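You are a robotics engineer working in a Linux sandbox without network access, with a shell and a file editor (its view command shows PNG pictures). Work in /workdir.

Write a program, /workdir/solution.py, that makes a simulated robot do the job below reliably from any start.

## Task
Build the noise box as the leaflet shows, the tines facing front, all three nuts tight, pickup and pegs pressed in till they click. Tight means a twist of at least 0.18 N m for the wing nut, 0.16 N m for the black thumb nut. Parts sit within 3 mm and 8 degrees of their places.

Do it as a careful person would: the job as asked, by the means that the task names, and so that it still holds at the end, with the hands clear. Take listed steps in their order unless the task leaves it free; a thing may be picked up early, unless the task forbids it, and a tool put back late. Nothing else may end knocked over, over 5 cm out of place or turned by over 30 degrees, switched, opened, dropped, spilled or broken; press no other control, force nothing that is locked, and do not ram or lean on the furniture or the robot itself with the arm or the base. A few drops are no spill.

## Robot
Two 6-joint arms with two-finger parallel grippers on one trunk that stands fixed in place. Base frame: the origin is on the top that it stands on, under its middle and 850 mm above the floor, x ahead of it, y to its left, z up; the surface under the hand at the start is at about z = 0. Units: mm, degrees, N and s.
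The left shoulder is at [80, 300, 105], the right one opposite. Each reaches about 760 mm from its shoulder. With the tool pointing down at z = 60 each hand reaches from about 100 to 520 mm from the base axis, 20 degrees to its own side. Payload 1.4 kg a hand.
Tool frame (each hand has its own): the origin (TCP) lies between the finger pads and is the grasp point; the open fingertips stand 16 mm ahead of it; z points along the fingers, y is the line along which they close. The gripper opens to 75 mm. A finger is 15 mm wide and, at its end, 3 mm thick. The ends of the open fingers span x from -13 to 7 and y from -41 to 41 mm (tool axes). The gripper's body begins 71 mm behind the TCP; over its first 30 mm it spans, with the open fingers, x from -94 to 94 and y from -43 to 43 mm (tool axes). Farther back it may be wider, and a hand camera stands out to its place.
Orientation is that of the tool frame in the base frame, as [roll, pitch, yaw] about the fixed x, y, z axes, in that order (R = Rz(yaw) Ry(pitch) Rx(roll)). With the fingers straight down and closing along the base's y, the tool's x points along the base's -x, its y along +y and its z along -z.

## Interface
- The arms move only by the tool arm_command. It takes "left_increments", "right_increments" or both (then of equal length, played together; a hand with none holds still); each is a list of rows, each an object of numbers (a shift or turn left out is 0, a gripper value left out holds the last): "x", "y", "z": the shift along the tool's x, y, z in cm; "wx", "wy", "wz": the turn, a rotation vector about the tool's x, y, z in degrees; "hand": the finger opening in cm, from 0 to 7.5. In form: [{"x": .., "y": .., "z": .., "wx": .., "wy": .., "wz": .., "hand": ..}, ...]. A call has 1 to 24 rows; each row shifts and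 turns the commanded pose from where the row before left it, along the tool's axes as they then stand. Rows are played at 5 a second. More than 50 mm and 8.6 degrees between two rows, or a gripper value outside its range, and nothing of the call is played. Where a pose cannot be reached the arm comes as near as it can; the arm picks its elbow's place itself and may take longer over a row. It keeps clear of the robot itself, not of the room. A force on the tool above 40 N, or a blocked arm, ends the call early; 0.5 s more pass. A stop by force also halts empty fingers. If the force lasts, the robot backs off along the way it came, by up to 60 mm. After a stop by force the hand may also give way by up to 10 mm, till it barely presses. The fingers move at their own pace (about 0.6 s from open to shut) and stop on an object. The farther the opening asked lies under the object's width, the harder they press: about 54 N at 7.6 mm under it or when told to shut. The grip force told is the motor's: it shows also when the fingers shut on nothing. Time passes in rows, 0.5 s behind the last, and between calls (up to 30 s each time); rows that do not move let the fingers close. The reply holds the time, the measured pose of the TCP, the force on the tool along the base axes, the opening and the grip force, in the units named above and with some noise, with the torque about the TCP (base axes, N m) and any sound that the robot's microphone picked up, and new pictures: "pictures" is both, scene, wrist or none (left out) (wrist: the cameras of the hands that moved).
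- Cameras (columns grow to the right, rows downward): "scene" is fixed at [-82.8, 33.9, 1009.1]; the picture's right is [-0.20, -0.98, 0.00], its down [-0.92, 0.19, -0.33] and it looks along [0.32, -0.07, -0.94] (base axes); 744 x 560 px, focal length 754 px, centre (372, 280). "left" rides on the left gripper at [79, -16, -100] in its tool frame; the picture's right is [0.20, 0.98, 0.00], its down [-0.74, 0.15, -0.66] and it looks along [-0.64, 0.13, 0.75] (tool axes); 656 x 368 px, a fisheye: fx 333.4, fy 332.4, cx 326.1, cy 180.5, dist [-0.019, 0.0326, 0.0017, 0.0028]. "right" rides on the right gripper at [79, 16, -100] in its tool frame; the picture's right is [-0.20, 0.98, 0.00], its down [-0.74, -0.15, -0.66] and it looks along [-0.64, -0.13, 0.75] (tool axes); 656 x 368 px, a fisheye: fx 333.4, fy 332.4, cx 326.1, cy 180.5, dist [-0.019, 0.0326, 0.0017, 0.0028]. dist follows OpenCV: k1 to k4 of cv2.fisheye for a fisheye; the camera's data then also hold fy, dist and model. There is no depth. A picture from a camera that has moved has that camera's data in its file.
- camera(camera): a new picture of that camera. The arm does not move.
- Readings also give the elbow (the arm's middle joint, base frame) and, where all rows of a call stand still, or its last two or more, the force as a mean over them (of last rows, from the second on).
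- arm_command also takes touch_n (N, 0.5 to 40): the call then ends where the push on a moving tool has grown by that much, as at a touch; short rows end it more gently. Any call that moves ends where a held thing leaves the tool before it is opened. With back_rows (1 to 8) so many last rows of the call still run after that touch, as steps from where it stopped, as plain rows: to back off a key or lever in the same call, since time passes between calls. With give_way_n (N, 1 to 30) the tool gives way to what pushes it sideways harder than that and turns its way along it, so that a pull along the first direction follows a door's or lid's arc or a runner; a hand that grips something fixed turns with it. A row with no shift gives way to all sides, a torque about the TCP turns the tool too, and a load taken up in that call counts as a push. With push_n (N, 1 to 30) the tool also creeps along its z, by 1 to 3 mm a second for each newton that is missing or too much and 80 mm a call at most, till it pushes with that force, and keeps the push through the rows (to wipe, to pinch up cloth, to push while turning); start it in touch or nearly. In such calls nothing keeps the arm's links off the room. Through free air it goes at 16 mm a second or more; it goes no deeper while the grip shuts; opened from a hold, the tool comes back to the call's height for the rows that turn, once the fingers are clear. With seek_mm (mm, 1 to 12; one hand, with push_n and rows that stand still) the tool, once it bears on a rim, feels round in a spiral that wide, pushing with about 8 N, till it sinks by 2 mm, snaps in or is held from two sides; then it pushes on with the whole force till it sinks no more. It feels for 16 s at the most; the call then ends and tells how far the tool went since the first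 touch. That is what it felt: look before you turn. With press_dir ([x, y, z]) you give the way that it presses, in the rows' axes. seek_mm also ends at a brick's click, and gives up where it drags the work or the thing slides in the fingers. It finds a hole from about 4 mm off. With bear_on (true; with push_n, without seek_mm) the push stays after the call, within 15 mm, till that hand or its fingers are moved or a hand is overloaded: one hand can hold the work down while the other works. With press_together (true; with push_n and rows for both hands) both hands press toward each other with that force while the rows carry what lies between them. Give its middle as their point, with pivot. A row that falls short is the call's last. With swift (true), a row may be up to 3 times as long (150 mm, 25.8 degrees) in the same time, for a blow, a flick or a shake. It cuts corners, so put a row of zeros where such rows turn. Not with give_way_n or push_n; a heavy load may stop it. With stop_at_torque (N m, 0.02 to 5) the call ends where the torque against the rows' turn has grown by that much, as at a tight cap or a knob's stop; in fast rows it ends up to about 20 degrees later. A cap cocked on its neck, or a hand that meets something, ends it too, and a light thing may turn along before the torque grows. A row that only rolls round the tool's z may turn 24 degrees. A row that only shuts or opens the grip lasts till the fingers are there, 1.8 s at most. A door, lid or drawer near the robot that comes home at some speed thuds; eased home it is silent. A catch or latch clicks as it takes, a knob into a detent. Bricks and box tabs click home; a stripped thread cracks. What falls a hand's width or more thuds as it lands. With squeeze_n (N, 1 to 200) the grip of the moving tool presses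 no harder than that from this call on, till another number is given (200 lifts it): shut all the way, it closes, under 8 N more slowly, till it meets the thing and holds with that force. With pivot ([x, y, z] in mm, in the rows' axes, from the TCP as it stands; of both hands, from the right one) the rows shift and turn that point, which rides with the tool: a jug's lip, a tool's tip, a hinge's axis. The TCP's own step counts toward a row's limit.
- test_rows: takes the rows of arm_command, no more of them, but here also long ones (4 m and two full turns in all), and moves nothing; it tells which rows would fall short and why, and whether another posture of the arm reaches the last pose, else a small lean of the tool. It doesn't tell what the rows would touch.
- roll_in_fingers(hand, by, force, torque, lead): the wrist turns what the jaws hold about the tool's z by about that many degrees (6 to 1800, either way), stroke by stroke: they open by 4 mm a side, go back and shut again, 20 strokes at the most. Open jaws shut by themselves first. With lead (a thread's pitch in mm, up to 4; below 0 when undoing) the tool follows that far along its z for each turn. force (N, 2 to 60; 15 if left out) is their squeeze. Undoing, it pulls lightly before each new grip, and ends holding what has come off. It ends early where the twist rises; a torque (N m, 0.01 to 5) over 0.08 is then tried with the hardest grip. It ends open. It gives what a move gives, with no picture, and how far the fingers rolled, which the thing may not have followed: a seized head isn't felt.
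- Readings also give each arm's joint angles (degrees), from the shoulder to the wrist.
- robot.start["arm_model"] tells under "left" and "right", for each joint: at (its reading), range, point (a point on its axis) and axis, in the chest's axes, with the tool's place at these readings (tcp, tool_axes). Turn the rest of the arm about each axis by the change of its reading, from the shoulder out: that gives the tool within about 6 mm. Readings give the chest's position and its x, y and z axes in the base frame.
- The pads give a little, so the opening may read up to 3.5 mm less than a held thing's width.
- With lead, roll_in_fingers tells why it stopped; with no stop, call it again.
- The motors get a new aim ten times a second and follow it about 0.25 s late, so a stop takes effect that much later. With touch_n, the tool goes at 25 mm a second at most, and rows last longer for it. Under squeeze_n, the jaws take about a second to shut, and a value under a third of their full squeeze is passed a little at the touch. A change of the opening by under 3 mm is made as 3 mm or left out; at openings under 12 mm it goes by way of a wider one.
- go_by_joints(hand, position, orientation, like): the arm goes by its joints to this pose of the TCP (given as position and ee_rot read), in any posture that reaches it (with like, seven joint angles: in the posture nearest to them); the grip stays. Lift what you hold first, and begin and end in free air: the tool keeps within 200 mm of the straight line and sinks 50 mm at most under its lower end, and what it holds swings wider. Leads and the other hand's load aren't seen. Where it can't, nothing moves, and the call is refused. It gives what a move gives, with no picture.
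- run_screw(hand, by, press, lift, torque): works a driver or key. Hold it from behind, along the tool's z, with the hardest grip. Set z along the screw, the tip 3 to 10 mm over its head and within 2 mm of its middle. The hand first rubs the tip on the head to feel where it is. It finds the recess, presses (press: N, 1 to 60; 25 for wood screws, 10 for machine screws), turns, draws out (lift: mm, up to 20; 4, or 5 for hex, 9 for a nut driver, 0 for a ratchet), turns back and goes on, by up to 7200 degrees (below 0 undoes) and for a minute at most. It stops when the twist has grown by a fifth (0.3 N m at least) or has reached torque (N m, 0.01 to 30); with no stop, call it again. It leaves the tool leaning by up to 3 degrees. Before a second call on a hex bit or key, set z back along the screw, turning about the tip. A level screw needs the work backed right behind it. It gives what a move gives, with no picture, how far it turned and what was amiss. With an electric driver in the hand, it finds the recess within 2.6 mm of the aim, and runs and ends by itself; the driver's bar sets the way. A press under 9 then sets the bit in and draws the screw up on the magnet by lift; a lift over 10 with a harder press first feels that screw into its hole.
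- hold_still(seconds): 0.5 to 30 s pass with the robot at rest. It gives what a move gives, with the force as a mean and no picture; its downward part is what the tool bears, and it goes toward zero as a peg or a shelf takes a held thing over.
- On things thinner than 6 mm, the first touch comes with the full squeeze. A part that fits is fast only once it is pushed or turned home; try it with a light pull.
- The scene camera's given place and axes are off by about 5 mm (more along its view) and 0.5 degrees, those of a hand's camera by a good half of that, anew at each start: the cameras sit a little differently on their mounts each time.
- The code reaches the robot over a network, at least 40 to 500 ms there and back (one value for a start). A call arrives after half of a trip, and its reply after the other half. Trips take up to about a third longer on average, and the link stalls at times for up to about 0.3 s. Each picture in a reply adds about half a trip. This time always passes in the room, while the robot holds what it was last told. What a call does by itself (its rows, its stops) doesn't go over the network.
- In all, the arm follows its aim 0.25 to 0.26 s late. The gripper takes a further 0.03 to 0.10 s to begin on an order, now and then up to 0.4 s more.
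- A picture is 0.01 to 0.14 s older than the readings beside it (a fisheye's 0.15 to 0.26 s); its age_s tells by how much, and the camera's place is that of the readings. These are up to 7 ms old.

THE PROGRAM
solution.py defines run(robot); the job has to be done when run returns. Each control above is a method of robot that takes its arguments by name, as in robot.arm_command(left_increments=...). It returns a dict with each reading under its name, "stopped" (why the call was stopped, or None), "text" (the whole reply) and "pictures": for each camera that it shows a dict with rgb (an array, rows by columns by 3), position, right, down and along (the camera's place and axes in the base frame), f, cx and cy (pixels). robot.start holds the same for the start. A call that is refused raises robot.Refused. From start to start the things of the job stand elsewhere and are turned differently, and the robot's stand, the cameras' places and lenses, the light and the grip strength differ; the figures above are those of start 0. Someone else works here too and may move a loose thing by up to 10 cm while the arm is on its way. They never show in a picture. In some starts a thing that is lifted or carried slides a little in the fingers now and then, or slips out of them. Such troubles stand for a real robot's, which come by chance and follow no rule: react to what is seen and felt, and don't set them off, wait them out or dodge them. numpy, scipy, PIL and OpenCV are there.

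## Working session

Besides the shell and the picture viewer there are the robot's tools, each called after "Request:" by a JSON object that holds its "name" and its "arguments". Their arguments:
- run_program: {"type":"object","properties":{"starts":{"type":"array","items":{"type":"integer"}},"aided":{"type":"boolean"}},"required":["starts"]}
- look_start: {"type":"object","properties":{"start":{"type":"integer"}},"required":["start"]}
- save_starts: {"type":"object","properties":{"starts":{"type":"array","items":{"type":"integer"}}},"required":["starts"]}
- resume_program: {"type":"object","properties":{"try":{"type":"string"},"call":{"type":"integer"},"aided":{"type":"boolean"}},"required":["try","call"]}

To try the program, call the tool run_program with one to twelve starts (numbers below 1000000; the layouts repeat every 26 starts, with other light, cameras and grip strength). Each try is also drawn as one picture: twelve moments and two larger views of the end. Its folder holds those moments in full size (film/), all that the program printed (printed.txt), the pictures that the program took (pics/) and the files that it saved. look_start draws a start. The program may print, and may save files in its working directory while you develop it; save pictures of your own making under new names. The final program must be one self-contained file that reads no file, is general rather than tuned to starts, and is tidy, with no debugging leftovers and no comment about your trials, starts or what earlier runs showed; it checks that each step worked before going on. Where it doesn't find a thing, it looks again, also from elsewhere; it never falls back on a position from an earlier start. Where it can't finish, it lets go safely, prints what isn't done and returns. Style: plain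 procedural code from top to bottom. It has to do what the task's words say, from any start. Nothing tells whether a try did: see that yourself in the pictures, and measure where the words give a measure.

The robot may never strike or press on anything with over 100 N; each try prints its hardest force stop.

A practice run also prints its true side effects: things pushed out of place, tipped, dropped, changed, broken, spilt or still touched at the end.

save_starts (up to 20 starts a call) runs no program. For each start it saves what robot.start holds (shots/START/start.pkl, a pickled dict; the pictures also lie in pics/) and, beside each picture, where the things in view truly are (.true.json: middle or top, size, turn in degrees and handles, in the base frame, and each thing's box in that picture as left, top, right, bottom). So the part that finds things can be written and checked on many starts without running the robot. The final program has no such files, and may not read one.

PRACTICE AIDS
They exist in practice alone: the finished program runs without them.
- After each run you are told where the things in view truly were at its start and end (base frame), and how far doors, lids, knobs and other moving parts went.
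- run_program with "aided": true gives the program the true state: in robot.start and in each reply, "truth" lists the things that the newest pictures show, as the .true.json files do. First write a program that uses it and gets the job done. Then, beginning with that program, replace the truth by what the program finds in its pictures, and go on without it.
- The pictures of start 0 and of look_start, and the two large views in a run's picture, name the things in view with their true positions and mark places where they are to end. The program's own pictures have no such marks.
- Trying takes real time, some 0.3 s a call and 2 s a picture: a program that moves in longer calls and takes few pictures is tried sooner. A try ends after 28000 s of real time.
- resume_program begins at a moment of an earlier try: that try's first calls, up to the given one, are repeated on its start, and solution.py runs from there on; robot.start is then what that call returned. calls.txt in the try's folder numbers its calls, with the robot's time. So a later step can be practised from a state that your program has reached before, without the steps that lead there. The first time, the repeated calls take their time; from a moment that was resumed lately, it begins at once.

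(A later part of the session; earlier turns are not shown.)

```bash
cd /workdir; ls; ls dev src; wc -l src/*.py; cat solution.py; cat dev/exp12.py
```

```text
dev
pics
runs
shots
solution.py
src
start0
v
dev:
E.pkl
__pycache__
allF.pkl
b1.py
b2.py
b3.py
b4.py
b5.py
b6.py
base.py
build.py
cam.py
col.pkl
data.py
dbg.py
det0.pkl
det1.pkl
exp1.py
exp10.py
exp11.py
exp12.py
exp2.py
exp3.py
exp4.py
exp5.py
exp6.py
exp7.py
exp8.py
exp9.py
f1.py
f2.py
f3.py
f4.py
f5.py
f6.py
f7.py
fit0.py
g.pkl
g1.pkl
g1.py
g2.py
g3.py
k1.py
k2.py
kin.py
lg.sh
lib.py
m1.py
m2.py
m3.py
p1.py
p1a.txt
p1b.txt
p2.py
p3.py
par.py
pas.py
q1.py
q2.py
q3.py
q4.py
q5.py
q6.py
q7.py
q8.py
q9.py
r1.py
r2.py
r3.py
r4.py
r5.py
rec.py
rp.py
s1.py
s2.py
s3.py
sheet.py
show.py
sub.py
t1.py
t1.txt
t10.py
t2.py
t2.txt
t3.py
t4.py
t5.py
t6.py
t7.py
t8.py
t9.py
tn.py
tru.py
v1.py
v2.py
v3.py
views.pkl
vis.py
z1.py
z2.py

src:
a_geometry.py
b_shapes.py
c_parts.py
d_vision.py
e_belief.py
f_motion.py
g_planning.py
h_finding.py
i_seeing.py
j_steps.py
k_run.py
  169 src/a_geometry.py
   50 src/b_shapes.py
  138 src/c_parts.py
  156 src/d_vision.py
  117 src/e_belief.py
  154 src/f_motion.py
  256 src/g_planning.py
  168 src/h_finding.py
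  113 src/i_seeing.py
  408 src/j_steps.py
   95 src/k_run.py
 1824 total
import sys; sys.path.insert(0,'/workdir/dev'); from exp12 import run
from dbg import *
import builtins
def run(robot):
    R = hook(robot); lib.ATTEMPTS = 4
    a0 = lib.attempt
    def attempt_(name):
        if name != 'survey': save('before ' + name)
        return a0(name)
    lib.attempt = attempt_
    try: lib.run(R)
    except Exception: traceback.print_exc(file=sys.stdout)
    print('calls', R.n, 'time', session['reply']['time_s'])
```

```bash
cd /workdir; cat src/a_geometry.py src/b_shapes.py src/c_parts.py
```

```text
"""Builds the noise box with two soft arms, guided by the cameras on the hands.

Lengths are in mm and angles in degrees. A pose is a 4 x 4 matrix. "Read" poses are those that the motors report;
all other poses are true ones, from a model of the arms that is corrected with every picture.
"""
import functools
import itertools
import re

import cv2
import numpy as np
from scipy.linalg import block_diag
from scipy.spatial import ConvexHull
from scipy.spatial.distance import cdist
from scipy.spatial.transform import Rotation

# ---------------------------------------------------------------- poses

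def rx(a):
    c, s = np.cos(np.radians(a)), np.sin(np.radians(a))
    return np.array([[1, 0, 0], [0, c, -s], [0, s, c]])


def ry(a):
    c, s = np.cos(np.radians(a)), np.sin(np.radians(a))
    return np.array([[c, 0, s], [0, 1, 0], [-s, 0, c]])


def rz(a):
    c, s = np.cos(np.radians(a)), np.sin(np.radians(a))
    return np.array([[c, -s, 0], [s, c, 0], [0, 0, 1]])


def pose(R=np.eye(3), p=(0, 0, 0)):
    T = np.eye(4)
    T[:3, :3], T[:3, 3] = R, p
    return T


def shift(x, y, z):
    return pose(p=(x, y, z))


def inverse(T):
    return pose(T[:3, :3].T, -T[:3, :3].T @ T[:3, 3])


def place(T, points):
    return np.asarray(points) @ T[:3, :3].T + T[:3, 3]


def twist(v):
    """The pose of a shift v[:3] and a rotation vector v[3:]."""
    return pose(cv2.Rodrigues(np.radians(v[3:6]))[0], v[:3])


def untwist(T):
    return np.r_[T[:3, 3], Rotation.from_matrix(T[:3, :3]).as_rotvec(degrees=True)]


def gap(A, B):
    """The shift and turn from pose A to pose B, along the base axes."""
    return untwist(pose(B[:3, :3] @ A[:3, :3].T, B[:3, 3] - A[:3, 3]))


def yaw_of(T):
    return np.degrees(np.arctan2(T[1, 0], T[0, 0]))


def wrap(angle, period=360):
    return (angle + period / 2) % period - period / 2


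def length(v):
    return np.linalg.norm(v, axis=-1)


# ---------------------------------------------------------------- arm kinematics

SIDE = {'left': 1.0, 'right': -1.0}
JOINT_LOW = np.array([-148.0, -88, 2, -88, 2, -118])
JOINT_HIGH = np.array([173.0, 118, 175, 88, 178, 118])
JOINT_AXIS = (2, 1, 1, 1, 0, 2)
LINK_MASSES = ((1, 1.3, (0, 0, 132)), (2, 1.0, (122, 0, 50)), (3, 0.45, (10, 0, -50)), (4, 0.4, (0, 0, -15)),
               (5, 0.7, (-10, 0, -90)))


def link_poses(hand, q):
    """The poses of the six links and of the tool."""
    s = SIDE[hand]
    steps = (pose(rz(-s * q[0]), (60, 300 * s, 0)), pose(ry(q[1]), (20, 0, 105)), pose(ry(q[2] - 90), (0, 0, 264)),
             pose(ry(q[3] - 90), (245, 0, 60)), pose(rx(s * (q[4] - 90)), (0, 0, -74)), pose(rz(s * q[5])),
             pose(ry(180), (-44, 0, -166.2)))
    return np.array(list(itertools.accumulate(steps, np.matmul)))


def joint_axes(hand, links):
    s = SIDE[hand]
    return links[range(6), :3, JOINT_AXIS] * np.array([-s, 1, 1, 1, s, s])[:, None]


def jacobian(hand, links, point):
    """How a point that rides on the tool shifts, and the tool turns, for a degree of each joint."""
    axes = joint_axes(hand, links)
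    return np.hstack([np.radians(np.cross(axes, point - links[:6, :3, 3])), axes]).T


def gravity_torques(hand, q):
    links = link_poses(hand, q)
    axes, torques = joint_axes(hand, links), np.zeros(6)
    for link, mass, centre in LINK_MASSES:
        arm = place(links[link], centre) - links[:link + 1, :3, 3]
        torques[:link + 1] += (axes[:link + 1, 1] * arm[:, 0] - axes[:link + 1, 0] * arm[:, 1]) * mass * 0.00981
    return torques


def solve_joints(hand, T):
    """The joint angles at which the tool is read at T, elbow up; None beyond the arm's length."""
    s = SIDE[hand]
    wrist = T @ inverse(pose(ry(180), (-44, 0, -166.2)))
    x, y, z = wrist[:3, 3] - (60, 300 * s, 105)
    azimuth = np.degrees(np.arctan2(y, x))
    pitch, lean, roll = Rotation.from_matrix(rz(-azimuth) @ wrist[:3, :3]).as_euler('YXZ', degrees=True)
    out, up = np.hypot(x, y) - 20 + 74 * np.sin(np.radians(pitch)), z + 74 * np.cos(np.radians(pitch))
    span, forearm = np.hypot(out, up), np.hypot(245, 60)
    if not 60 < span < 264 + forearm - 4:
        return None
    shoulder = np.arctan2(out, up) - np.arccos((264 ** 2 + span ** 2 - forearm ** 2) / (2 * 264 * span))
    slope = np.degrees(np.arctan2(60, 245) - np.arctan2(up - 264 * np.cos(shoulder), out - 264 * np.sin(shoulder)))
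    shoulder = np.degrees(shoulder)
    return np.array([-s * azimuth, shoulder, slope - shoulder + 90, pitch - slope + 90, 90 + s * lean, s * roll])


# ---------------------------------------------------------------- cameras

def project(picture, points):
    """The pixels of points in the camera's frame."""
    x, y, z = np.moveaxis(points, -1, 0)
    if 'dist' in picture:
        r = np.hypot(x, y) + 1e-6
        angle, k = np.arctan2(r, z), picture['dist']
        a2 = np.minimum(angle * angle, 2.5)
        scale = angle * (1 + a2 * (k[0] + a2 * (k[1] + a2 * (k[2] + a2 * k[3])))) / r
    else:
        scale = 1 / np.maximum(z, 1e-3)
    return np.stack([picture['cx'] + picture['f'] * scale * x,
                     picture['cy'] + picture.get('fy', picture['f']) * scale * y], -1)


def rays(picture, pixels):
    """The directions of pixels in the camera's frame."""
    x = (pixels[..., 0] - picture['cx']) / picture['f']
    y = (pixels[..., 1] - picture['cy']) / picture.get('fy', picture['f'])
    r = np.hypot(x, y) + 1e-9
    angle = np.arctan(r)
    if 'dist' in picture:
        k = picture['dist']
        for _ in range(8):
            a2 = angle * angle
            angle = r / (1 + a2 * (k[0] + a2 * (k[1] + a2 * (k[2] + a2 * k[3]))))
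    return np.stack([np.sin(angle) * x / r, np.sin(angle) * y / r, np.cos(angle)], -1)


def sample(image, pixels):
    """The image's values at an array of pixels (two axes of them); zero outside."""
    pixels = pixels.astype(np.float32)
    return cv2.remap(image, pixels[..., 0], pixels[..., 1], cv2.INTER_LINEAR)


# ---------------------------------------------------------------- shapes

def block(x0, x1, y0, y1, z0, z1):
    return np.array(list(itertools.product((x0, x1), (y0, y1), (z0, z1))), float)


def ring(x, y, z, radius, count=24):
    a = np.arange(count) * 2 * np.pi / count
    return np.stack([x + radius * np.cos(a), y + radius * np.sin(a), np.full(count, float(z))], 1)


def turned(profile, x=0, y=0, count=24):
    """The corners of a turned body, from the (radius, height) pairs of its profile."""
    return np.vstack([ring(x, y, z, radius, count) for radius, z in profile])


def circle(x, y, z, radius):
    return ring(x, y, z, radius, 48)[np.arange(49) % 48]


def make_shape(solids, lines=(), bare=(), borders=(), facing=(0, 0, 1), step=0.5):
    """A thing made of convex solids, with points along all its edges.

    Lines are drawn on faces that look one way. Bare solids are of steel, which has no colour of its own,
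    and borders are lines above which the colour ends."""
    planes, edges = [], []
    for index, corners in enumerate([*solids, *bare]):
        hull = ConvexHull(corners)
        faces = hull.equations
        planes.append(faces[np.unique(faces.round(4), axis=0, return_index=True)[1]])
        for i, k in itertools.product(range(len(faces)), range(3)):
            j = hull.neighbors[i, k]
            bend = faces[i, :3] @ faces[j, :3]
            if j > i and bend < 0.9999:
                edges.append(np.r_[corners[np.delete(hull.simplices[i], k)].ravel(), faces[i, :3], faces[j, :3],
                                   bend < 0.6, index < len(solids)])
    for line in lines:
        edges += [np.r_[a, b, facing, facing, 1, 0] for a, b in zip(line, line[1:])]
    for line in borders:
        edges += [np.r_[a, b, 0, 0, 1, 0, 0, -0.5, 1, 1] for a, b in zip(line, line[1:])]
    edges = np.array(edges)
    span = edges[:, 3:6] - edges[:, :3]
    counts = np.ceil(length(span) / step).astype(int)
    which = np.repeat(np.arange(len(edges)), counts)
    fraction = np.concatenate([(np.arange(n) + 0.5) / n for n in counts])
    return {'solids': [*solids, *bare], 'planes': planes, 'points': edges[which, :3] + fraction[:, None] * span[which],
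            'steps': (span / counts[:, None])[which], 'face_a': edges[which, 6:9], 'face_b': edges[which, 9:12],
            'crease': edges[which, 12] > 0, 'painted': edges[which, 13] > 0, 'rank': np.arange(len(which)) * 0.618034 % 1}


# ---------------------------------------------------------------- the kit and the room

# The box's frame lies on its top, with x to the right and y to the back. A part's frame lies under its middle.
BOX_TOP, STUD_TIP, POST_TIP = 43.0, 27.5, 67.0
STUDS, POST, RECESS = ((-98, -12), (-38, -12)), (86, -28), (14, -30)
SOCKETS = {'red peg': -108, 'yellow peg': -74, 'green peg': -40, 'blue peg': -6, 'short spring': 52, 'long spring': 100}
SOCKET_ROW = 54
PEG_LENGTHS = {'red peg': 58, 'yellow peg': 74, 'green peg': 90, 'blue peg': 106, 'short spring': 60, 'long spring': 88}
STAND_HOLES = {'red peg': (-22, -44), 'green peg': (22, -44), 'blue peg': (-22, 0), 'short spring': (22, 0),
               'long spring': (-22, 44), 'yellow peg': (22, 44)}
TIPS = shift(1, 0, 16)
WING = ((7, 0.5), (15.6, 8.3), (15.9, 14), (13.1, 16.6), (9.3, 15.5), (5.7, 8.5))


def box_shape():
    bolts = [turned([(2.9, 0), (2.9, tip - 2.8), (1.7, tip)], *spot, 16)
             for spot, tip in zip((*STUDS, POST), (STUD_TIP, STUD_TIP, POST_TIP))]
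    marks = [circle(x, SOCKET_ROW, 0, radius) for x in SOCKETS.values() for radius in ((5.6, 2.8), (6.6, 3.85))[x > 0]]
    return make_shape([block(-130, 130, -80, 80, -15, 0), block(-129.7, 129.7, -79.7, 79.7, -40, -15), *bolts],
                      [circle(*RECESS, 0, 17.17), *marks], step=1.0)


def round_shape(profile, hole, marks=(), count=32):
    rings = [(hole, profile[-1][1]), *marks]
    return make_shape([turned(profile, count=count)], [circle(0, 0, z, radius) for radius, z in rings])


def sleeve_shape(top):
    return round_shape([(6.6, 0), (7.1, 0.6), (7.1, top - 0.6), (6.6, top)], 3.1, [(6.6, top)])


def bar_shape(width, height, extras=()):
    return make_shape([block(-43.8, 43.8, -width / 2, width / 2, 0, height), *extras],
                      [circle(x, 0, height, 3.35) for x in (-30, 30)])


def wing_nut_shape():
    wings = [np.array([(side * x, y, z) for x, z in WING for y in (-1.5, 1.5)]) for side in (1, -1)]
    return make_shape([turned([(6.9, 0), (6.6, 8.7)]), *wings], [circle(0, 0, 8.7, 3.1)])


def peg_shape(name):
    top = PEG_LENGTHS[name]
    if 'spring' in name:
        return make_shape([turned([(8.5, 12), (8.5, 19), (7.9, 22)]), turned([(3.5, 0), (3.5, 12)])],
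                          bare=[turned([(7.85, 21), (7.85, top)])], borders=[circle(0, 0, 22, 8)])
    return make_shape([turned([(5.9, top - 15.7), (7.5, top - 14), (7.5, top - 2), (5.3, top + 0.2)]),
                       turned([(6.5, 12), (6.5, 22.7), (3.3, 25)]), turned([(2.5, 0), (2.5, 12)], count=12)],
                      bare=[turned([(1.5, 25), (1.5, top - 15.7)], count=12)])


def finger_edges(opening):
    edge = np.array([(7.1, 22.9, -47.85), (7.35, 7.4, -11.4), (6.9, 2.8, 16), (6.9, 0, 16), (-4.9, 0, 15.9),
                     (-23.7, 0.4, -5.85), (-46.3, 2.1, -30.85)])
    return make_shape([], [(edge + (0, opening / 2, 0)) * (1, side, 1) for side in (1, -1)], facing=(0, 0, -1))


@functools.lru_cache(maxsize=20)
def gripper_shape(opening):
    knuckle = [(7.4, 0, -11), (7.4, 7.4, -11), (-28, 0, -11), (-28, 6, -11)]
    tip = [(7, 0, 16), (-5, 0, 16), (7, 3, 16), (-5, 3, 16)]
    root = [(7.4, 0, -71), (7.4, 26, -55), (7.4, 26, -71), (-85, 0, -71), (-85, 20, -71)]
    fingers = [(np.array(knuckle + end) + (0, opening / 2, 0)) * (1, side, 1) for end in (tip, root) for side in (1, -1)]
    return make_shape([*fingers, block(-94, -5, -60, 60, -101, -68)], step=50)


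SHAPES = {
    'box': box_shape(),
    'stand': make_shape([block(-44, 44, -66, 66, 0, 18)], step=1.0),
    'leaflet': make_shape([np.array([(x, y, z) for x in (-210, 210) for y, z in ((0, 0), (148.5, 257), (297, 0))])], step=2.0),
    'bridge': bar_shape(19.6, 9.5),
    'comb': bar_shape(17.7, 8.8, [block(14 * k - 39.1, 14 * k - 30.9, 5 * k - 57.1, -8.8, 7.7, 8) for k in range(6)]),
    'left wing nut': wing_nut_shape(),
    'right wing nut': wing_nut_shape(),
    'pickup': round_shape([(16.8, 0), (17, 18.7), (15, 20.8)], 15),
    'black sleeve': sleeve_shape(30),
    'large bell': round_shape([(28, 0), (28, 8.2), (26.9, 13), (23.7, 18.5), (17.1, 22.5), (7, 24.1)], 3.3, count=48),
    'white sleeve': sleeve_shape(22),
    'small bell': round_shape([(22, 0), (22, 8.9), (19.7, 12), (15.6, 16), (12.4, 18.5), (6.8, 20)], 3.3, [(22, 8.9)], 48),
    'thumb nut': round_shape([(11.7, 0), (11.7, 9.9)], 3.1),
    **{name: peg_shape(name) for name in PEG_LENGTHS},
}

# The colours of each thing; the first one is that of its first solid.
PAINTS = {
    'box': ('wood', 'walnut'), 'stand': ('wood', 'walnut'), 'leaflet': ('white', 'wood'), 'bridge': ('walnut',),
    'comb': ('red', 'white'), 'left wing nut': ('brass',), 'right wing nut': ('brass',), 'pickup': ('orange',),
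    'black sleeve': ('black',), 'large bell': ('brass',), 'white sleeve': ('white',), 'small bell': ('brass',),
    'thumb nut': ('black',), 'short spring': ('brass', 'orange'), 'long spring': ('brass', 'orange'),
    **{colour + ' peg': (colour, 'brass') for colour in ('red', 'yellow', 'green', 'blue')},
}

# After what turn about its upright axis a thing looks the same again; those not named are round.
PERIODS = {'box': 360, 'stand': 180, 'leaflet': 360, 'bridge': 180, 'comb': 360, 'left wing nut': 180, 'right wing nut': 180}

# The things that may topple, and how long they are.
SLIM = {'black sleeve': 30, 'white sleeve': 22, **PEG_LENGTHS}

# Where each part ends in the box's frame, in the leaflet's order.
SEATS = {
    'bridge': (-68, -12, 0), 'comb': (-68, -12, 10), 'left wing nut': (*STUDS[0], 19), 'right wing nut': (*STUDS[1], 19),
    'pickup': (*RECESS, -10), 'black sleeve': (*POST, 0), 'large bell': (*POST, 9), 'white sleeve': (*POST, 33),
    'small bell': (*POST, 38), 'thumb nut': (*POST, 58), **{name: (x, SOCKET_ROW, -12) for name, x in SOCKETS.items()},
}

PRESSED = ('pickup', *SOCKETS)

# Where the fingertips hold each part, in its own frame, and how wide it is there.
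GRIPS = {
    'bridge': ((0, 0, 3), 20), 'comb': ((-7, -19, 2.5), 56), 'left wing nut': ((0, 0, 2), 13.4),
    'right wing nut': ((0, 0, 2), 13.4), 'pickup': ((0, 0, 13.5), 33.6), 'black sleeve': ((0, 0, 14), 14),
    'large bell': ((0, 0, 3), 56), 'white sleeve': ((0, 0, 8), 14), 'small bell': ((0, 0, 3), 44),
    'thumb nut': ((0, 0, 3), 23.6), 'short spring': ((0, 0, 33), 16), 'long spring': ((0, 0, 42), 16),
    **{name: ((0, 0, top - 17), 15) for name, top in PEG_LENGTHS.items() if 'peg' in name},
}

# How far up inside a bell its hole begins.
CROWNS = {'large bell': 21, 'small bell': 17}

ROOM = make_shape([block(-300, 900, -520, -425, 0, 900), block(690, 800, -500, 800, 0, 900), block(430, 800, 350, 700, 0, 300),
                   turned([(55, 0), (55, 60)]), turned([(35, 0), (35, 900)])], step=100)

things = {}
lost = {}
mounted = {}
racked = set(STAND_HOLES)
clicked = set()
fallen = set()


def layout():
    """The pose of every thing that is known and is not in a hand."""
    if 'box' not in belief['rest']:
        return dict(things)
    box = landmark('box')
    return {'box': box, **things, **{name: box @ T for name, T in mounted.items()}}
```

```bash
cd /workdir; cat src/d_vision.py src/e_belief.py src/f_motion.py
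```

```text
# ---------------------------------------------------------------- fitting shapes to pictures

# A tint is log(red / green), log(blue / green) and log brightness. Colours are ranges of tints less that of the table.
GREY = np.array([-0.08, 0.02, 4.67])
COLOURS = {
    'brass': ((0.1, -3, -2), (0.4, -0.5, 2)), 'orange': ((0.42, -3, -2), (0.8, -0.4, 2)),
    'red': ((0.55, -0.36, -2), (3, 0.2, 2)), 'yellow': ((0.05, -3, -0.6), (0.4, -0.9, 2)),
    'green': ((-3, -1, -2), (-0.25, 0.1, 2)), 'blue': ((-3, 0.25, -2), (-0.1, 3, 2)),
    'walnut': ((0.15, -0.38, -3), (0.45, -0.05, -0.3)), 'wood': ((0.08, -0.6, -0.7), (0.38, -0.17, 2)),
    'black': ((-0.13, -0.15, -5), (0.13, 0.15, -0.55)), 'white': ((-0.1, -0.17, 0.22), (0.12, 0.1, 5)),
}


def prepare(picture):
    """Adds a smoothed image, its tints and a field of edge directions (by the doubled angle) to a picture."""
    image = cv2.GaussianBlur(np.asarray(picture['rgb'], np.float32), (0, 0), 0.6)
    gx, gy = cv2.Sobel(image, -1, 1, 0, scale=0.125), cv2.Sobel(image, -1, 0, 1, scale=0.125)
    xx, yy, xy = (gx * gx).sum(-1), (gy * gy).sum(-1), (gx * gy).sum(-1)
    power = np.sqrt(xx + yy + 1e-3)
    field = np.dstack([xx - yy, 2 * xy]) / (power * (power + 5))[..., None]
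    tints = cv2.transform(np.log(image + 8), np.array([[1, -1, 0], [0, -1, 1], [1 / 3, 1 / 3, 1 / 3]]))
    return dict(picture, image=image, field=field, tints=tints, paints={})


def paint(picture, colours):
    """How surely each pixel has one of these colours, from 0 to 1."""
    if colours not in picture['paints']:
        tints = picture['tints'] - picture['table']
        inside = [(np.minimum(tints - low, high - tints) / (0.08, 0.1, 0.25)).min(-1) for low, high in map(COLOURS.get, colours)]
        picture['paints'][colours] = np.clip(np.max(inside, 0) + 0.5, 0, 1).astype(np.float32)
    return picture['paints'][colours]


def in_frame(picture, pixels):
    return ((pixels > 3) & (pixels < np.array(np.shape(picture['rgb'])[1::-1]) - 4)).all(1)


def hidden(solids, eye, points, grow):
    """Which points lie behind one of the solids (each given by its planes), as seen from the eye."""
    behind = np.zeros(len(points), bool)
    for planes in solids:
        start = planes[:, :3] @ eye + planes[:, 3] - grow
        change = (points - eye) @ planes[:, :3].T
        crossing = -start / np.where(np.abs(change) < 1e-9, 1e-9, change)
        enter = np.where(change < 0, crossing, 0).max(1)
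        leave = np.where(change >= 0, crossing, 1).min(1)
        behind |= np.maximum(enter, 0) < np.minimum(leave, 1)
    return behind


def outline(picture, shape, X, blockers=(), spacing=3.0):
    """The edge points of a shape at pose X (camera frame) that should show, with their normals in the picture.

    Blockers are (shape, pose) pairs that may stand in the way. The normals of the rim point outward."""
    eye = inverse(X)[:3, 3]
    sight = eye - shape['points']
    front_a, front_b = (shape['face_a'] * sight).sum(1) > 0, (shape['face_b'] * sight).sum(1) > 0
    seen = length(np.cross(shape['steps'], sight)) / length(sight) ** 2 * picture['f']
    k = np.flatnonzero(((front_a != front_b) | (front_a & shape['crease'])) & (shape['rank'] < seen / spacing))
    pixels = project(picture, place(X, shape['points'][k]))
    whole, k = k, k[in_frame(picture, pixels)]
    framed, k = len(k), k[~hidden(shape['planes'], eye, shape['points'][k], -0.08)]
    in_front = len(k)
    short = shape['points'] + 5 * sight / length(sight)[:, None]
    for other, Y in blockers:
        k = k[~hidden(other['planes'], inverse(Y)[:3, 3], place(inverse(Y) @ X, short[k]), 1.0)]
    points, steps = shape['points'][k], shape['steps'][k]
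    outward = np.cross(steps, sight[k])
    outward *= np.where((outward * (shape['face_a'][k] + shape['face_b'][k])).sum(1) < 0, -1, 1)[:, None]
    pixels = project(picture, place(X, points))
    along = project(picture, place(X, points + 0.1 * steps)) - pixels
    normals = along[:, ::-1] * (1, -1) / (length(along)[:, None] + 1e-12)
    aside = project(picture, place(X, points + 0.1 * outward / length(outward)[:, None])) - pixels
    normals *= np.where((normals * aside).sum(1) < 0, -1, 1)[:, None]
    rim = front_a[k] != front_b[k]
    return {'points': points, 'pixels': pixels, 'normals': normals, 'rim': rim, 'painted': rim & shape['painted'][k],
            'shown': framed / max(len(whole), 1) * len(k) / max(in_front, 1)}


def agreement(field, pixels, normals):
    """How well the picture's edges at these pixels run across these normals, from -1 to 1."""
    found = sample(field, pixels)
    x, y = normals[..., 0], normals[..., 1]
    return found[..., 0] * (x * x - y * y) + found[..., 1] * 2 * x * y


def contrast(mask, pixels, edge, width):
    """How much more of a mask lies just inside the rim of an outline at these pixels than just outside it."""
    rim, normals = pixels[:, edge['painted']], width * edge['normals'][edge['painted']]
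    return (sample(mask, rim - normals) - sample(mask, rim + normals)).mean(1) if len(normals) else np.zeros(len(pixels))


def scan(picture, shape, starts, axes, span, blockers=(), mask=None):
    """Tries the shape on a grid of shifts along two axes, around each of some poses; gives the best pose."""
    scale = picture['f'] / length(starts[0][:3, 3])
    step = max(1.5 / scale, span / 9)
    field = cv2.GaussianBlur(picture['field'], (0, 0), 0.4 * step * scale)
    mask = None if mask is None else cv2.GaussianBlur(mask, (0, 0), 0.5 * step * scale)
    steps = np.arange(-int(span / step), int(span / step) + 1) * step
    grid = np.array(list(itertools.product(steps, steps))) @ axes
    best, best_pose = -np.inf, starts[0]
    for X in starts:
        edge = outline(picture, shape, X, blockers)
        edge = {key: edge[key][::1 + len(edge['points']) // 200] for key in ('points', 'normals', 'painted')}
        if len(edge['points']) >= 8:
            pixels = project(picture, (place(X, edge['points']) + grid[:, None]).astype(np.float32))
            scores = agreement(field, pixels, edge['normals']).mean(1) - 0.01 * length(grid) / (span + step)
            if mask is not None:
                scores += 0.5 * contrast(mask, pixels, edge, max(2, step * scale))
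            if scores.max() > best:
                best, best_pose = scores.max(), shift(*grid[scores.argmax()]) @ X
    return best_pose


def nearest_edges(picture, pixels, normals, reach):
    """For each point, how far along its normal the likeliest edge lies, and how clear that edge is."""
    offsets = np.arange(-reach - 1.5, reach + 1.6, 0.5)
    line = pixels[:, None] + offsets[:, None] * normals[:, None]
    aside = (normals[:, ::-1] * (1, -1))[:, None]
    profile = sum(sample(picture['image'], line + k * aside) for k in (-1, 0, 1)) / 3
    slope = length(profile[:, 4:] - profile[:, :-4])
    before, middle, after = slope[:, :-2], slope[:, 1:-1], slope[:, 2:]
    clear = middle / (middle + 12) * (agreement(picture['field'], line[:, 3:-3], normals[:, None]) > 0.1)
    clear *= (middle >= before) & (middle > after)
    rows = np.arange(len(pixels))
    k = (clear * np.exp(-0.7 * (offsets[3:-3] / reach) ** 2)).argmax(1)
    a, b, c = before[rows, k], middle[rows, k], after[rows, k]
    return offsets[3:-3][k] + 0.25 * np.clip((a - c) / np.minimum(a - 2 * b + c, -1e-3), -2, 2), clear[rows, k]


def fit(picture, shape, X, doubt, blockers=(), reaches=(6, 4, 2.5, 2)):
    """Moves a shape onto the picture's edges, as far as the covariance of its pose (in its own frame) allows.

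    Gives the pose, what the picture alone tells about it (an information matrix), and the share of its edges found."""
    prior = np.linalg.inv(block_diag(doubt, 0.25 ** 2))
    v, start = np.zeros(7), X
    for reach in reaches:
        edge = outline(picture, shape, X, blockers)
        points, pixels, normals = edge['points'], edge['pixels'], edge['normals']
        if len(points) < 12:
            return {'pose': X, 'information': np.zeros((6, 6)), 'share': 0.0, 'edge': edge}
        offsets, clear = nearest_edges(picture, pixels, normals, reach)
        push = np.stack([((project(picture, place(X, points + 0.01 * e)) - pixels) * normals).sum(1) / 0.01
                         for e in np.eye(3)], 1)
        J = np.c_[push, np.radians(np.cross(points, push)), edge['rim']]
        offsets += J[:, :6] @ v[:6]
        for width in np.maximum(reach / np.array([1.5, 2.5, 4]), 0.6):
            weights = (clear > 0.3) * clear / (1 + ((offsets - J @ v) / width) ** 2) ** 2 / width ** 2
            information = J.T @ (J * weights[:, None])
            v = np.linalg.solve(information + prior, J.T @ (weights * offsets))
        X = start @ twist(v)
    found = (clear > 0.3) & (np.abs(offsets - J @ v) < 1)
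    information = information[:6, :6] - np.outer(information[6, :6], information[6, :6]) / (information + prior)[6, 6]
    return {'pose': X, 'information': information, 'share': found.mean(), 'edge': dict(edge, found=found)}


# ---------------------------------------------------------------- where the hands truly are

# The belief is a Kalman filter. For each arm it holds the joints' offsets, their give under gravity, the camera's
# seat, the lean of the arm's base and a passing error of each joint; then x, y, z and yaw of the box and of one part.
ARM_MEAN = np.r_[np.zeros(6), 0.07, 0.07, 1.0, 1.0, np.zeros(14)]
PASSING = np.array([0.06, 0.05, 0.06, 0.08, 0.08, 0.08])
ARM_SPREAD = np.r_[np.full(6, 2.0), 0.1, 0.1, 1.0, 1.0, 2.5, 2.5, 5, 0.35, 0.35, 0.35, 0.5, 0.5, PASSING]
SLOT = {'left': np.arange(24), 'right': np.arange(24, 48), 'box': np.arange(48, 52), 'part': np.arange(52, 56)}
BACKLASH = np.array([0.14, 0, 0, 0.03, 0.04, 0.02])

belief = {}
arms = {}
session = {}


def true_tool(hand, q=None, mean=None):
    """The tool's true pose at the joint readings q (by default the present ones)."""
    x = (belief['mean'] if mean is None else mean)[SLOT[hand]]
    q = arms[hand]['q'] if q is None else q
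    give = np.r_[0, x[6:10], 0] * gravity_torques(hand, q)
    base = shift(60, 300 * SIDE[hand], 0)
    lean = base @ pose(rx(x[16]) @ ry(x[17])) @ inverse(base)
    return lean @ link_poses(hand, q + x[:6] + give + x[18:24] + arms[hand]['slack'])[-1]


def camera_seat(hand, mean=None):
    return arms[hand]['seat'] @ twist((belief['mean'] if mean is None else mean)[SLOT[hand]][10:16])


def true_camera(hand, mean=None):
    return true_tool(hand, None, mean) @ camera_seat(hand, mean)


def landmark(slot, mean=None):
    x, y, z, yaw = (belief['mean'] if mean is None else mean)[SLOT[slot]]
    return pose(rz(yaw), (x, y, z)) @ belief['rest'][slot]


def set_landmark(slot, T, spread):
    """Starts a landmark afresh at pose T."""
    k = SLOT[slot]
    belief['mean'][k], belief['rest'][slot] = (T[0, 3], T[1, 3], 0, 0), shift(-T[0, 3], -T[1, 3], 0) @ T
    belief['cov'][k, :], belief['cov'][:, k] = 0, 0
    belief['cov'][k, k] = np.square(spread)


def slopes(predict, mean, indices):
    """A predicted pose, and how it changes (in its own frame) with the belief."""
    X, H = predict(mean), np.zeros((6, len(mean)))
    for k in indices:
        H[:, k] = untwist(inverse(X) @ predict(mean + 0.01 * (np.arange(len(mean)) == k))) / 0.01
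    return X, H


def learn(predict, indices, found):
    """Corrects the belief with a pose that was found in a picture."""
    prior, mean = np.linalg.inv(belief['cov']), belief['mean']
    for _ in range(3):
        X, H = slopes(predict, mean, indices)
        pull = H.T @ found['information']
        cov = np.linalg.inv(prior + pull @ H)
        mean = mean + cov @ (pull @ untwist(inverse(X) @ found['pose']) + prior @ (belief['mean'] - mean))
    belief.update(mean=mean, cov=(cov + cov.T) / 2)


def joints_for(hand, T):
    """The joint readings at which the tool truly stands at T; None where the arm does not get there."""
    aim = T
    for _ in range(3):
        q = solve_joints(hand, aim)
        if q is None:
            return None
        aim = aim @ inverse(true_tool(hand, q)) @ T
    return q if (q > JOINT_LOW + 3).all() and (q < JOINT_HIGH - 3).all() else None


def read_joints(hand, reply):
    T = pose(Rotation.from_euler('xyz', reply[hand + '_ee_rot'], degrees=True).as_matrix(), reply[hand + '_position'])
    q = np.array(reply[hand + '_joint angles'], float)[[0, 1, 3, 4, 5, 6]]
    links = link_poses(hand, q)
    weights = np.repeat([0.3, 0.9], 3)
    J = jacobian(hand, links, links[6, :3, 3]) * weights[:, None]
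    return q + np.linalg.solve(J.T @ J + np.eye(6), J.T @ (gap(links[6], T) * weights)), T


def note(reply):
    """Takes over the readings of a reply."""
    for hand, arm in arms.items():
        q = read_joints(hand, reply)[0]
        moved = q - arm['q']
        arm.update(q=q, opening=reply[hand + '_opening'], slack=np.clip(arm['slack'] - moved, -BACKLASH, BACKLASH))
        keep, k = np.exp(-length(moved) / 20), SLOT[hand][18:]
        belief['mean'][k] *= keep
        belief['cov'][k, :] *= keep
        belief['cov'][:, k] *= keep
        belief['cov'][k, k] += (1 - keep ** 2) * PASSING ** 2
    session['reply'] = reply
    session['clicks'] += bool(re.search('heard:.*(snap|click)', reply.get('text', '')))
    return reply


def given_pose(picture):
    U, _, V = np.linalg.svd(np.array([picture['right'], picture['down'], picture['along']], float).T)
    return pose(U @ V, picture['position'])


def begin(robot):
    session.update(robot=robot, clicks=0, tried=[], scene=given_pose(robot.start['pictures']['scene']))
    belief.update(mean=np.r_[ARM_MEAN, ARM_MEAN, np.zeros(8)], rest={},
                  cov=np.diag(np.r_[ARM_SPREAD, ARM_SPREAD, np.ones(8)] ** 2))
    for hand in SIDE:
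        q, T = read_joints(hand, robot.start)
        arms[hand] = {'q': q, 'aim': q, 'slack': np.zeros(6), 'stick': np.zeros((2, 6)), 'load': None,
                      'seat': inverse(T) @ given_pose(robot.start['pictures'][hand])}
    note(robot.start)


# ---------------------------------------------------------------- moving

# The joints stick. A joint rests quietly when its aim lies REST from it; it trails its aim by DRAG while it moves;
# and a pulse of one row moves it by PULSE_GAIN times what the pulse has beyond its threshold.
REST = np.array([0, -0.08, -0.22, 0, 0, 0])
DRAG = np.array([0.55, 1.2, 1.1, 1.4, 1.15, 1.05])
THRESHOLD = np.array([0.24, 0.3, 0.7, 0.7, 0.52, 0.45])
PULSE_GAIN = np.array([0.33, 0.55, 0.48, 0.41, 0.34, 0.4])
STEP_GAIN = np.array([0.75, 0.87, 0.79, 0.56, 0.66, 0.57])
SOFTNESS = np.degrees(1 / np.array([80, 80, 80, 10, 10, 10])) + np.r_[0, ARM_MEAN[6:10], 0]
SCATTER = np.array([0.12, 0.18, 0.25, 0.14, 0.08, 0.12])


def resume(hand):
    """Sets the arm's aim to where the arm is, when it is not known after a call that ended early."""
    q, robot = np.clip(arms[hand]['q'] + REST, JOINT_LOW + 1, JOINT_HIGH - 1), session['robot']
    T = link_poses(hand, q)[-1]
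    try:
        note(robot.go_by_joints(hand=hand, position=T[:3, 3].tolist(),
                                orientation=Rotation.from_matrix(T[:3, :3]).as_euler('xyz', degrees=True).tolist()))
        arms[hand]['aim'] = q
    except robot.Refused:
        arms[hand]['aim'] = arms[hand]['q']


def play(hand, aims, opening=None, **options):
    """Sends the arm's aim through a list of joint angles, one row each. False if that was cut short."""
    rows, last = [], arms[hand]['aim']
    for aim in np.clip(aims, JOINT_LOW + 0.5, JOINT_HIGH - 0.5):
        step = untwist(inverse(link_poses(hand, last)[-1]) @ link_poses(hand, aim)[-1])
        parts = int(max(length(step[:3]) / 45, length(step[3:]) / 8)) + 1
        poses = [link_poses(hand, q)[-1] for q in np.linspace(last, aim, parts + 1)]
        for A, B in zip(poses, poses[1:]):
            step = untwist(inverse(A) @ B) / (10, 10, 10, 1, 1, 1)
            rows.append(dict(zip(('x', 'y', 'z', 'wx', 'wy', 'wz'), step.tolist())))
        last = aim
    if opening is not None:
        rows[0]['hand'] = float(np.clip(opening, 0, 75)) / 10
    for part in np.array_split(rows, np.ceil(len(rows) / 24)):
        reply = note(session['robot'].arm_command(**{hand + '_increments': list(part)}, **options))
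        if reply['stopped'] or 'out of reach' in reply['text']:
            resume(hand)
            return False
    arms[hand]['aim'] = last
    return True


def follow(hand, corners, speed=150, **options):
    """Moves through a list of joint angles at an even pace (mm/s), leading each joint by its drag."""
    if not corners or any(q is None for q in corners):
        return False
    path = np.array([arms[hand]['q'], *corners])
    tips = np.array([link_poses(hand, q)[-1][:3, 3] for q in path])
    moves = np.diff(path, axis=0)
    spans = np.maximum(length(np.diff(tips, axis=0)), 4.5 * np.abs(moves).max(1)) + 1e-6
    marks = np.r_[0, np.cumsum(spans)]
    count = int(marks[-1] / (speed * 0.2)) + 3
    progress = np.cumsum(np.minimum(np.minimum(np.arange(count) + 1, np.arange(count, 0, -1)), 3))
    stops = progress / progress[-1] * marks[-1]
    aims = np.stack([np.interp(stops, marks, column) for column in path.T], 1) + REST
    ahead = np.stack([np.interp(stops, marks, column) - np.interp(stops - 25, marks, column) for column in path.T], 1)
    led = aims + DRAG * np.clip(ahead / 0.5, -1, 1)
    return play(hand, [*led, led[-1], led[-1], aims[-1], aims[-1]], **options)


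def glide(hand, T, speed=60):
    """Moves the tool straight to pose T."""
    A = true_tool(hand)
    step = gap(A, T)
    parts = int(max(length(step[:3]) / 15, length(step[3:]) / 10)) + 1
    return follow(hand, [joints_for(hand, pose(twist(step * k / parts)[:3, :3] @ A[:3, :3], A[:3, 3] + step[:3] * k / parts))
                         for k in range(1, parts + 1)], speed)


def nudge(hand, wish):
    """Moves the joints by small amounts, with pulses, and learns from it how hard each one sticks."""
    arm = arms[hand]
    start, sign = arm['q'], np.sign(wish)
    wish = wish + np.where(sign == 0, 0, arm['slack'] + sign * BACKLASH)
    side = (sign > 0).astype(int), np.arange(6)
    threshold = THRESHOLD + arm['stick'][side]
    threshold[1] += 0.12 * abs(gravity_torques(hand, start)[1])
    pulse = sign * (threshold + (1 - STEP_GAIN) * np.minimum(np.abs(wish), 1.5)) / PULSE_GAIN
    aims, links = [start + REST], link_poses(hand, start)
    sinking = -jacobian(hand, links, links[6, :3, 3])[2] * wish
    for group in sorted(((1, 1, 0, 0, 1, 0), (0, 0, 1, 0, 0, 0), (0, 0, 0, 1, 0, 1)), key=sinking.dot):
        if (sign * group).any():
            aims += [aims[-1] + (wish + pulse) * group, aims[-1] + wish * group]
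    play(hand, aims + aims[-1:])
    short = sign * (wish - (arm['q'] - start))
    arm['stick'][side] = np.clip(arm['stick'][side] + 0.5 * np.clip(short, -0.3, 0.3), -0.35, 0.6)


def miss(hand, T, point):
    """How far a point of the tool, and the tool's turn, are from where they would be at pose T."""
    return gap(true_tool(hand) @ shift(*point), T @ shift(*point))


def size_of(error):
    return max(length(error[:2]), abs(error[2]), np.abs(error[3:]).max() / 1.5)


def settle(hand, T, tolerance, point=(0, 0, 0), tries=10):
    """Nudges the tool to pose T, till a point of it is within the tolerance (shifts and turns, base axes)."""
    for count in range(tries):
        error = miss(hand, T, point) / tolerance
        if size_of(error) < 1 + 0.06 * count:
            return True
        links = link_poses(hand, arms[hand]['q'])
        J = jacobian(hand, links, place(links[6], point)) / np.array(tolerance)[:, None]
        best, wish = np.inf, None
        for chosen in itertools.product((0, 1), repeat=6):
            K = J * chosen
            step = np.linalg.solve(K.T @ K + 0.01 * np.eye(6), K.T @ error)
            cost = np.sum((error - K @ step) ** 2) + np.sum((K * SCATTER) ** 2) * (0.6 if count else 0.2)
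            if any(chosen) and cost < best:
                best, wish = cost, step
        if np.abs(wish).max() > 2.5:
            follow(hand, [arms[hand]['q'] + wish], 40)
        else:
            nudge(hand, wish)
    return False


def shoulder_step(hand, q, depth):
    """The change of the joints that lowers the tool by that much, with the shoulder alone."""
    links = link_poses(hand, q)
    return np.array([0, -depth / jacobian(hand, links, links[6, :3, 3])[2, 1], 0, 0, 0, 0])


def dip(hand, depth):
    """Lowers the tool slowly on a sure track: all joints but the shoulder stay stuck."""
    start, step = arms[hand]['q'] + REST, shoulder_step(hand, arms[hand]['q'], depth)
    lead = np.sign(step) * (0.4 + 0.16 * abs(gravity_torques(hand, start)[1]))
    return play(hand, [start + lead + step * share for share in (*np.linspace(0, 1, int(abs(depth) / 2) + 2), 1, 1)])


def bear_down(hand, T, point, force):
    """Pushes straight down with a point of the tool, and eases off. Each joint is led by its give, so that the tool stays at T."""
    q = joints_for(hand, T)
    if q is None:
        return False
    links = link_poses(hand, q)
    torques = -np.degrees(jacobian(hand, links, place(links[6], point))[2]) * force / 1000
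    shares = (0, 0.2, 0.4, 0.55, 0.7, 0.8, 0.9, 1, 1, 1, 1, 0.8, 0.6, 0.4, 0.2, 0, 0)
    return play(hand, [q + REST + share * torques * SOFTNESS for share in shares])


def set_fingers(hand, opening):
    if abs(opening - arms[hand]['opening']) > 1:
        play(hand, [arms[hand]['aim']] * 3, opening)
    return arms[hand]['opening']
```

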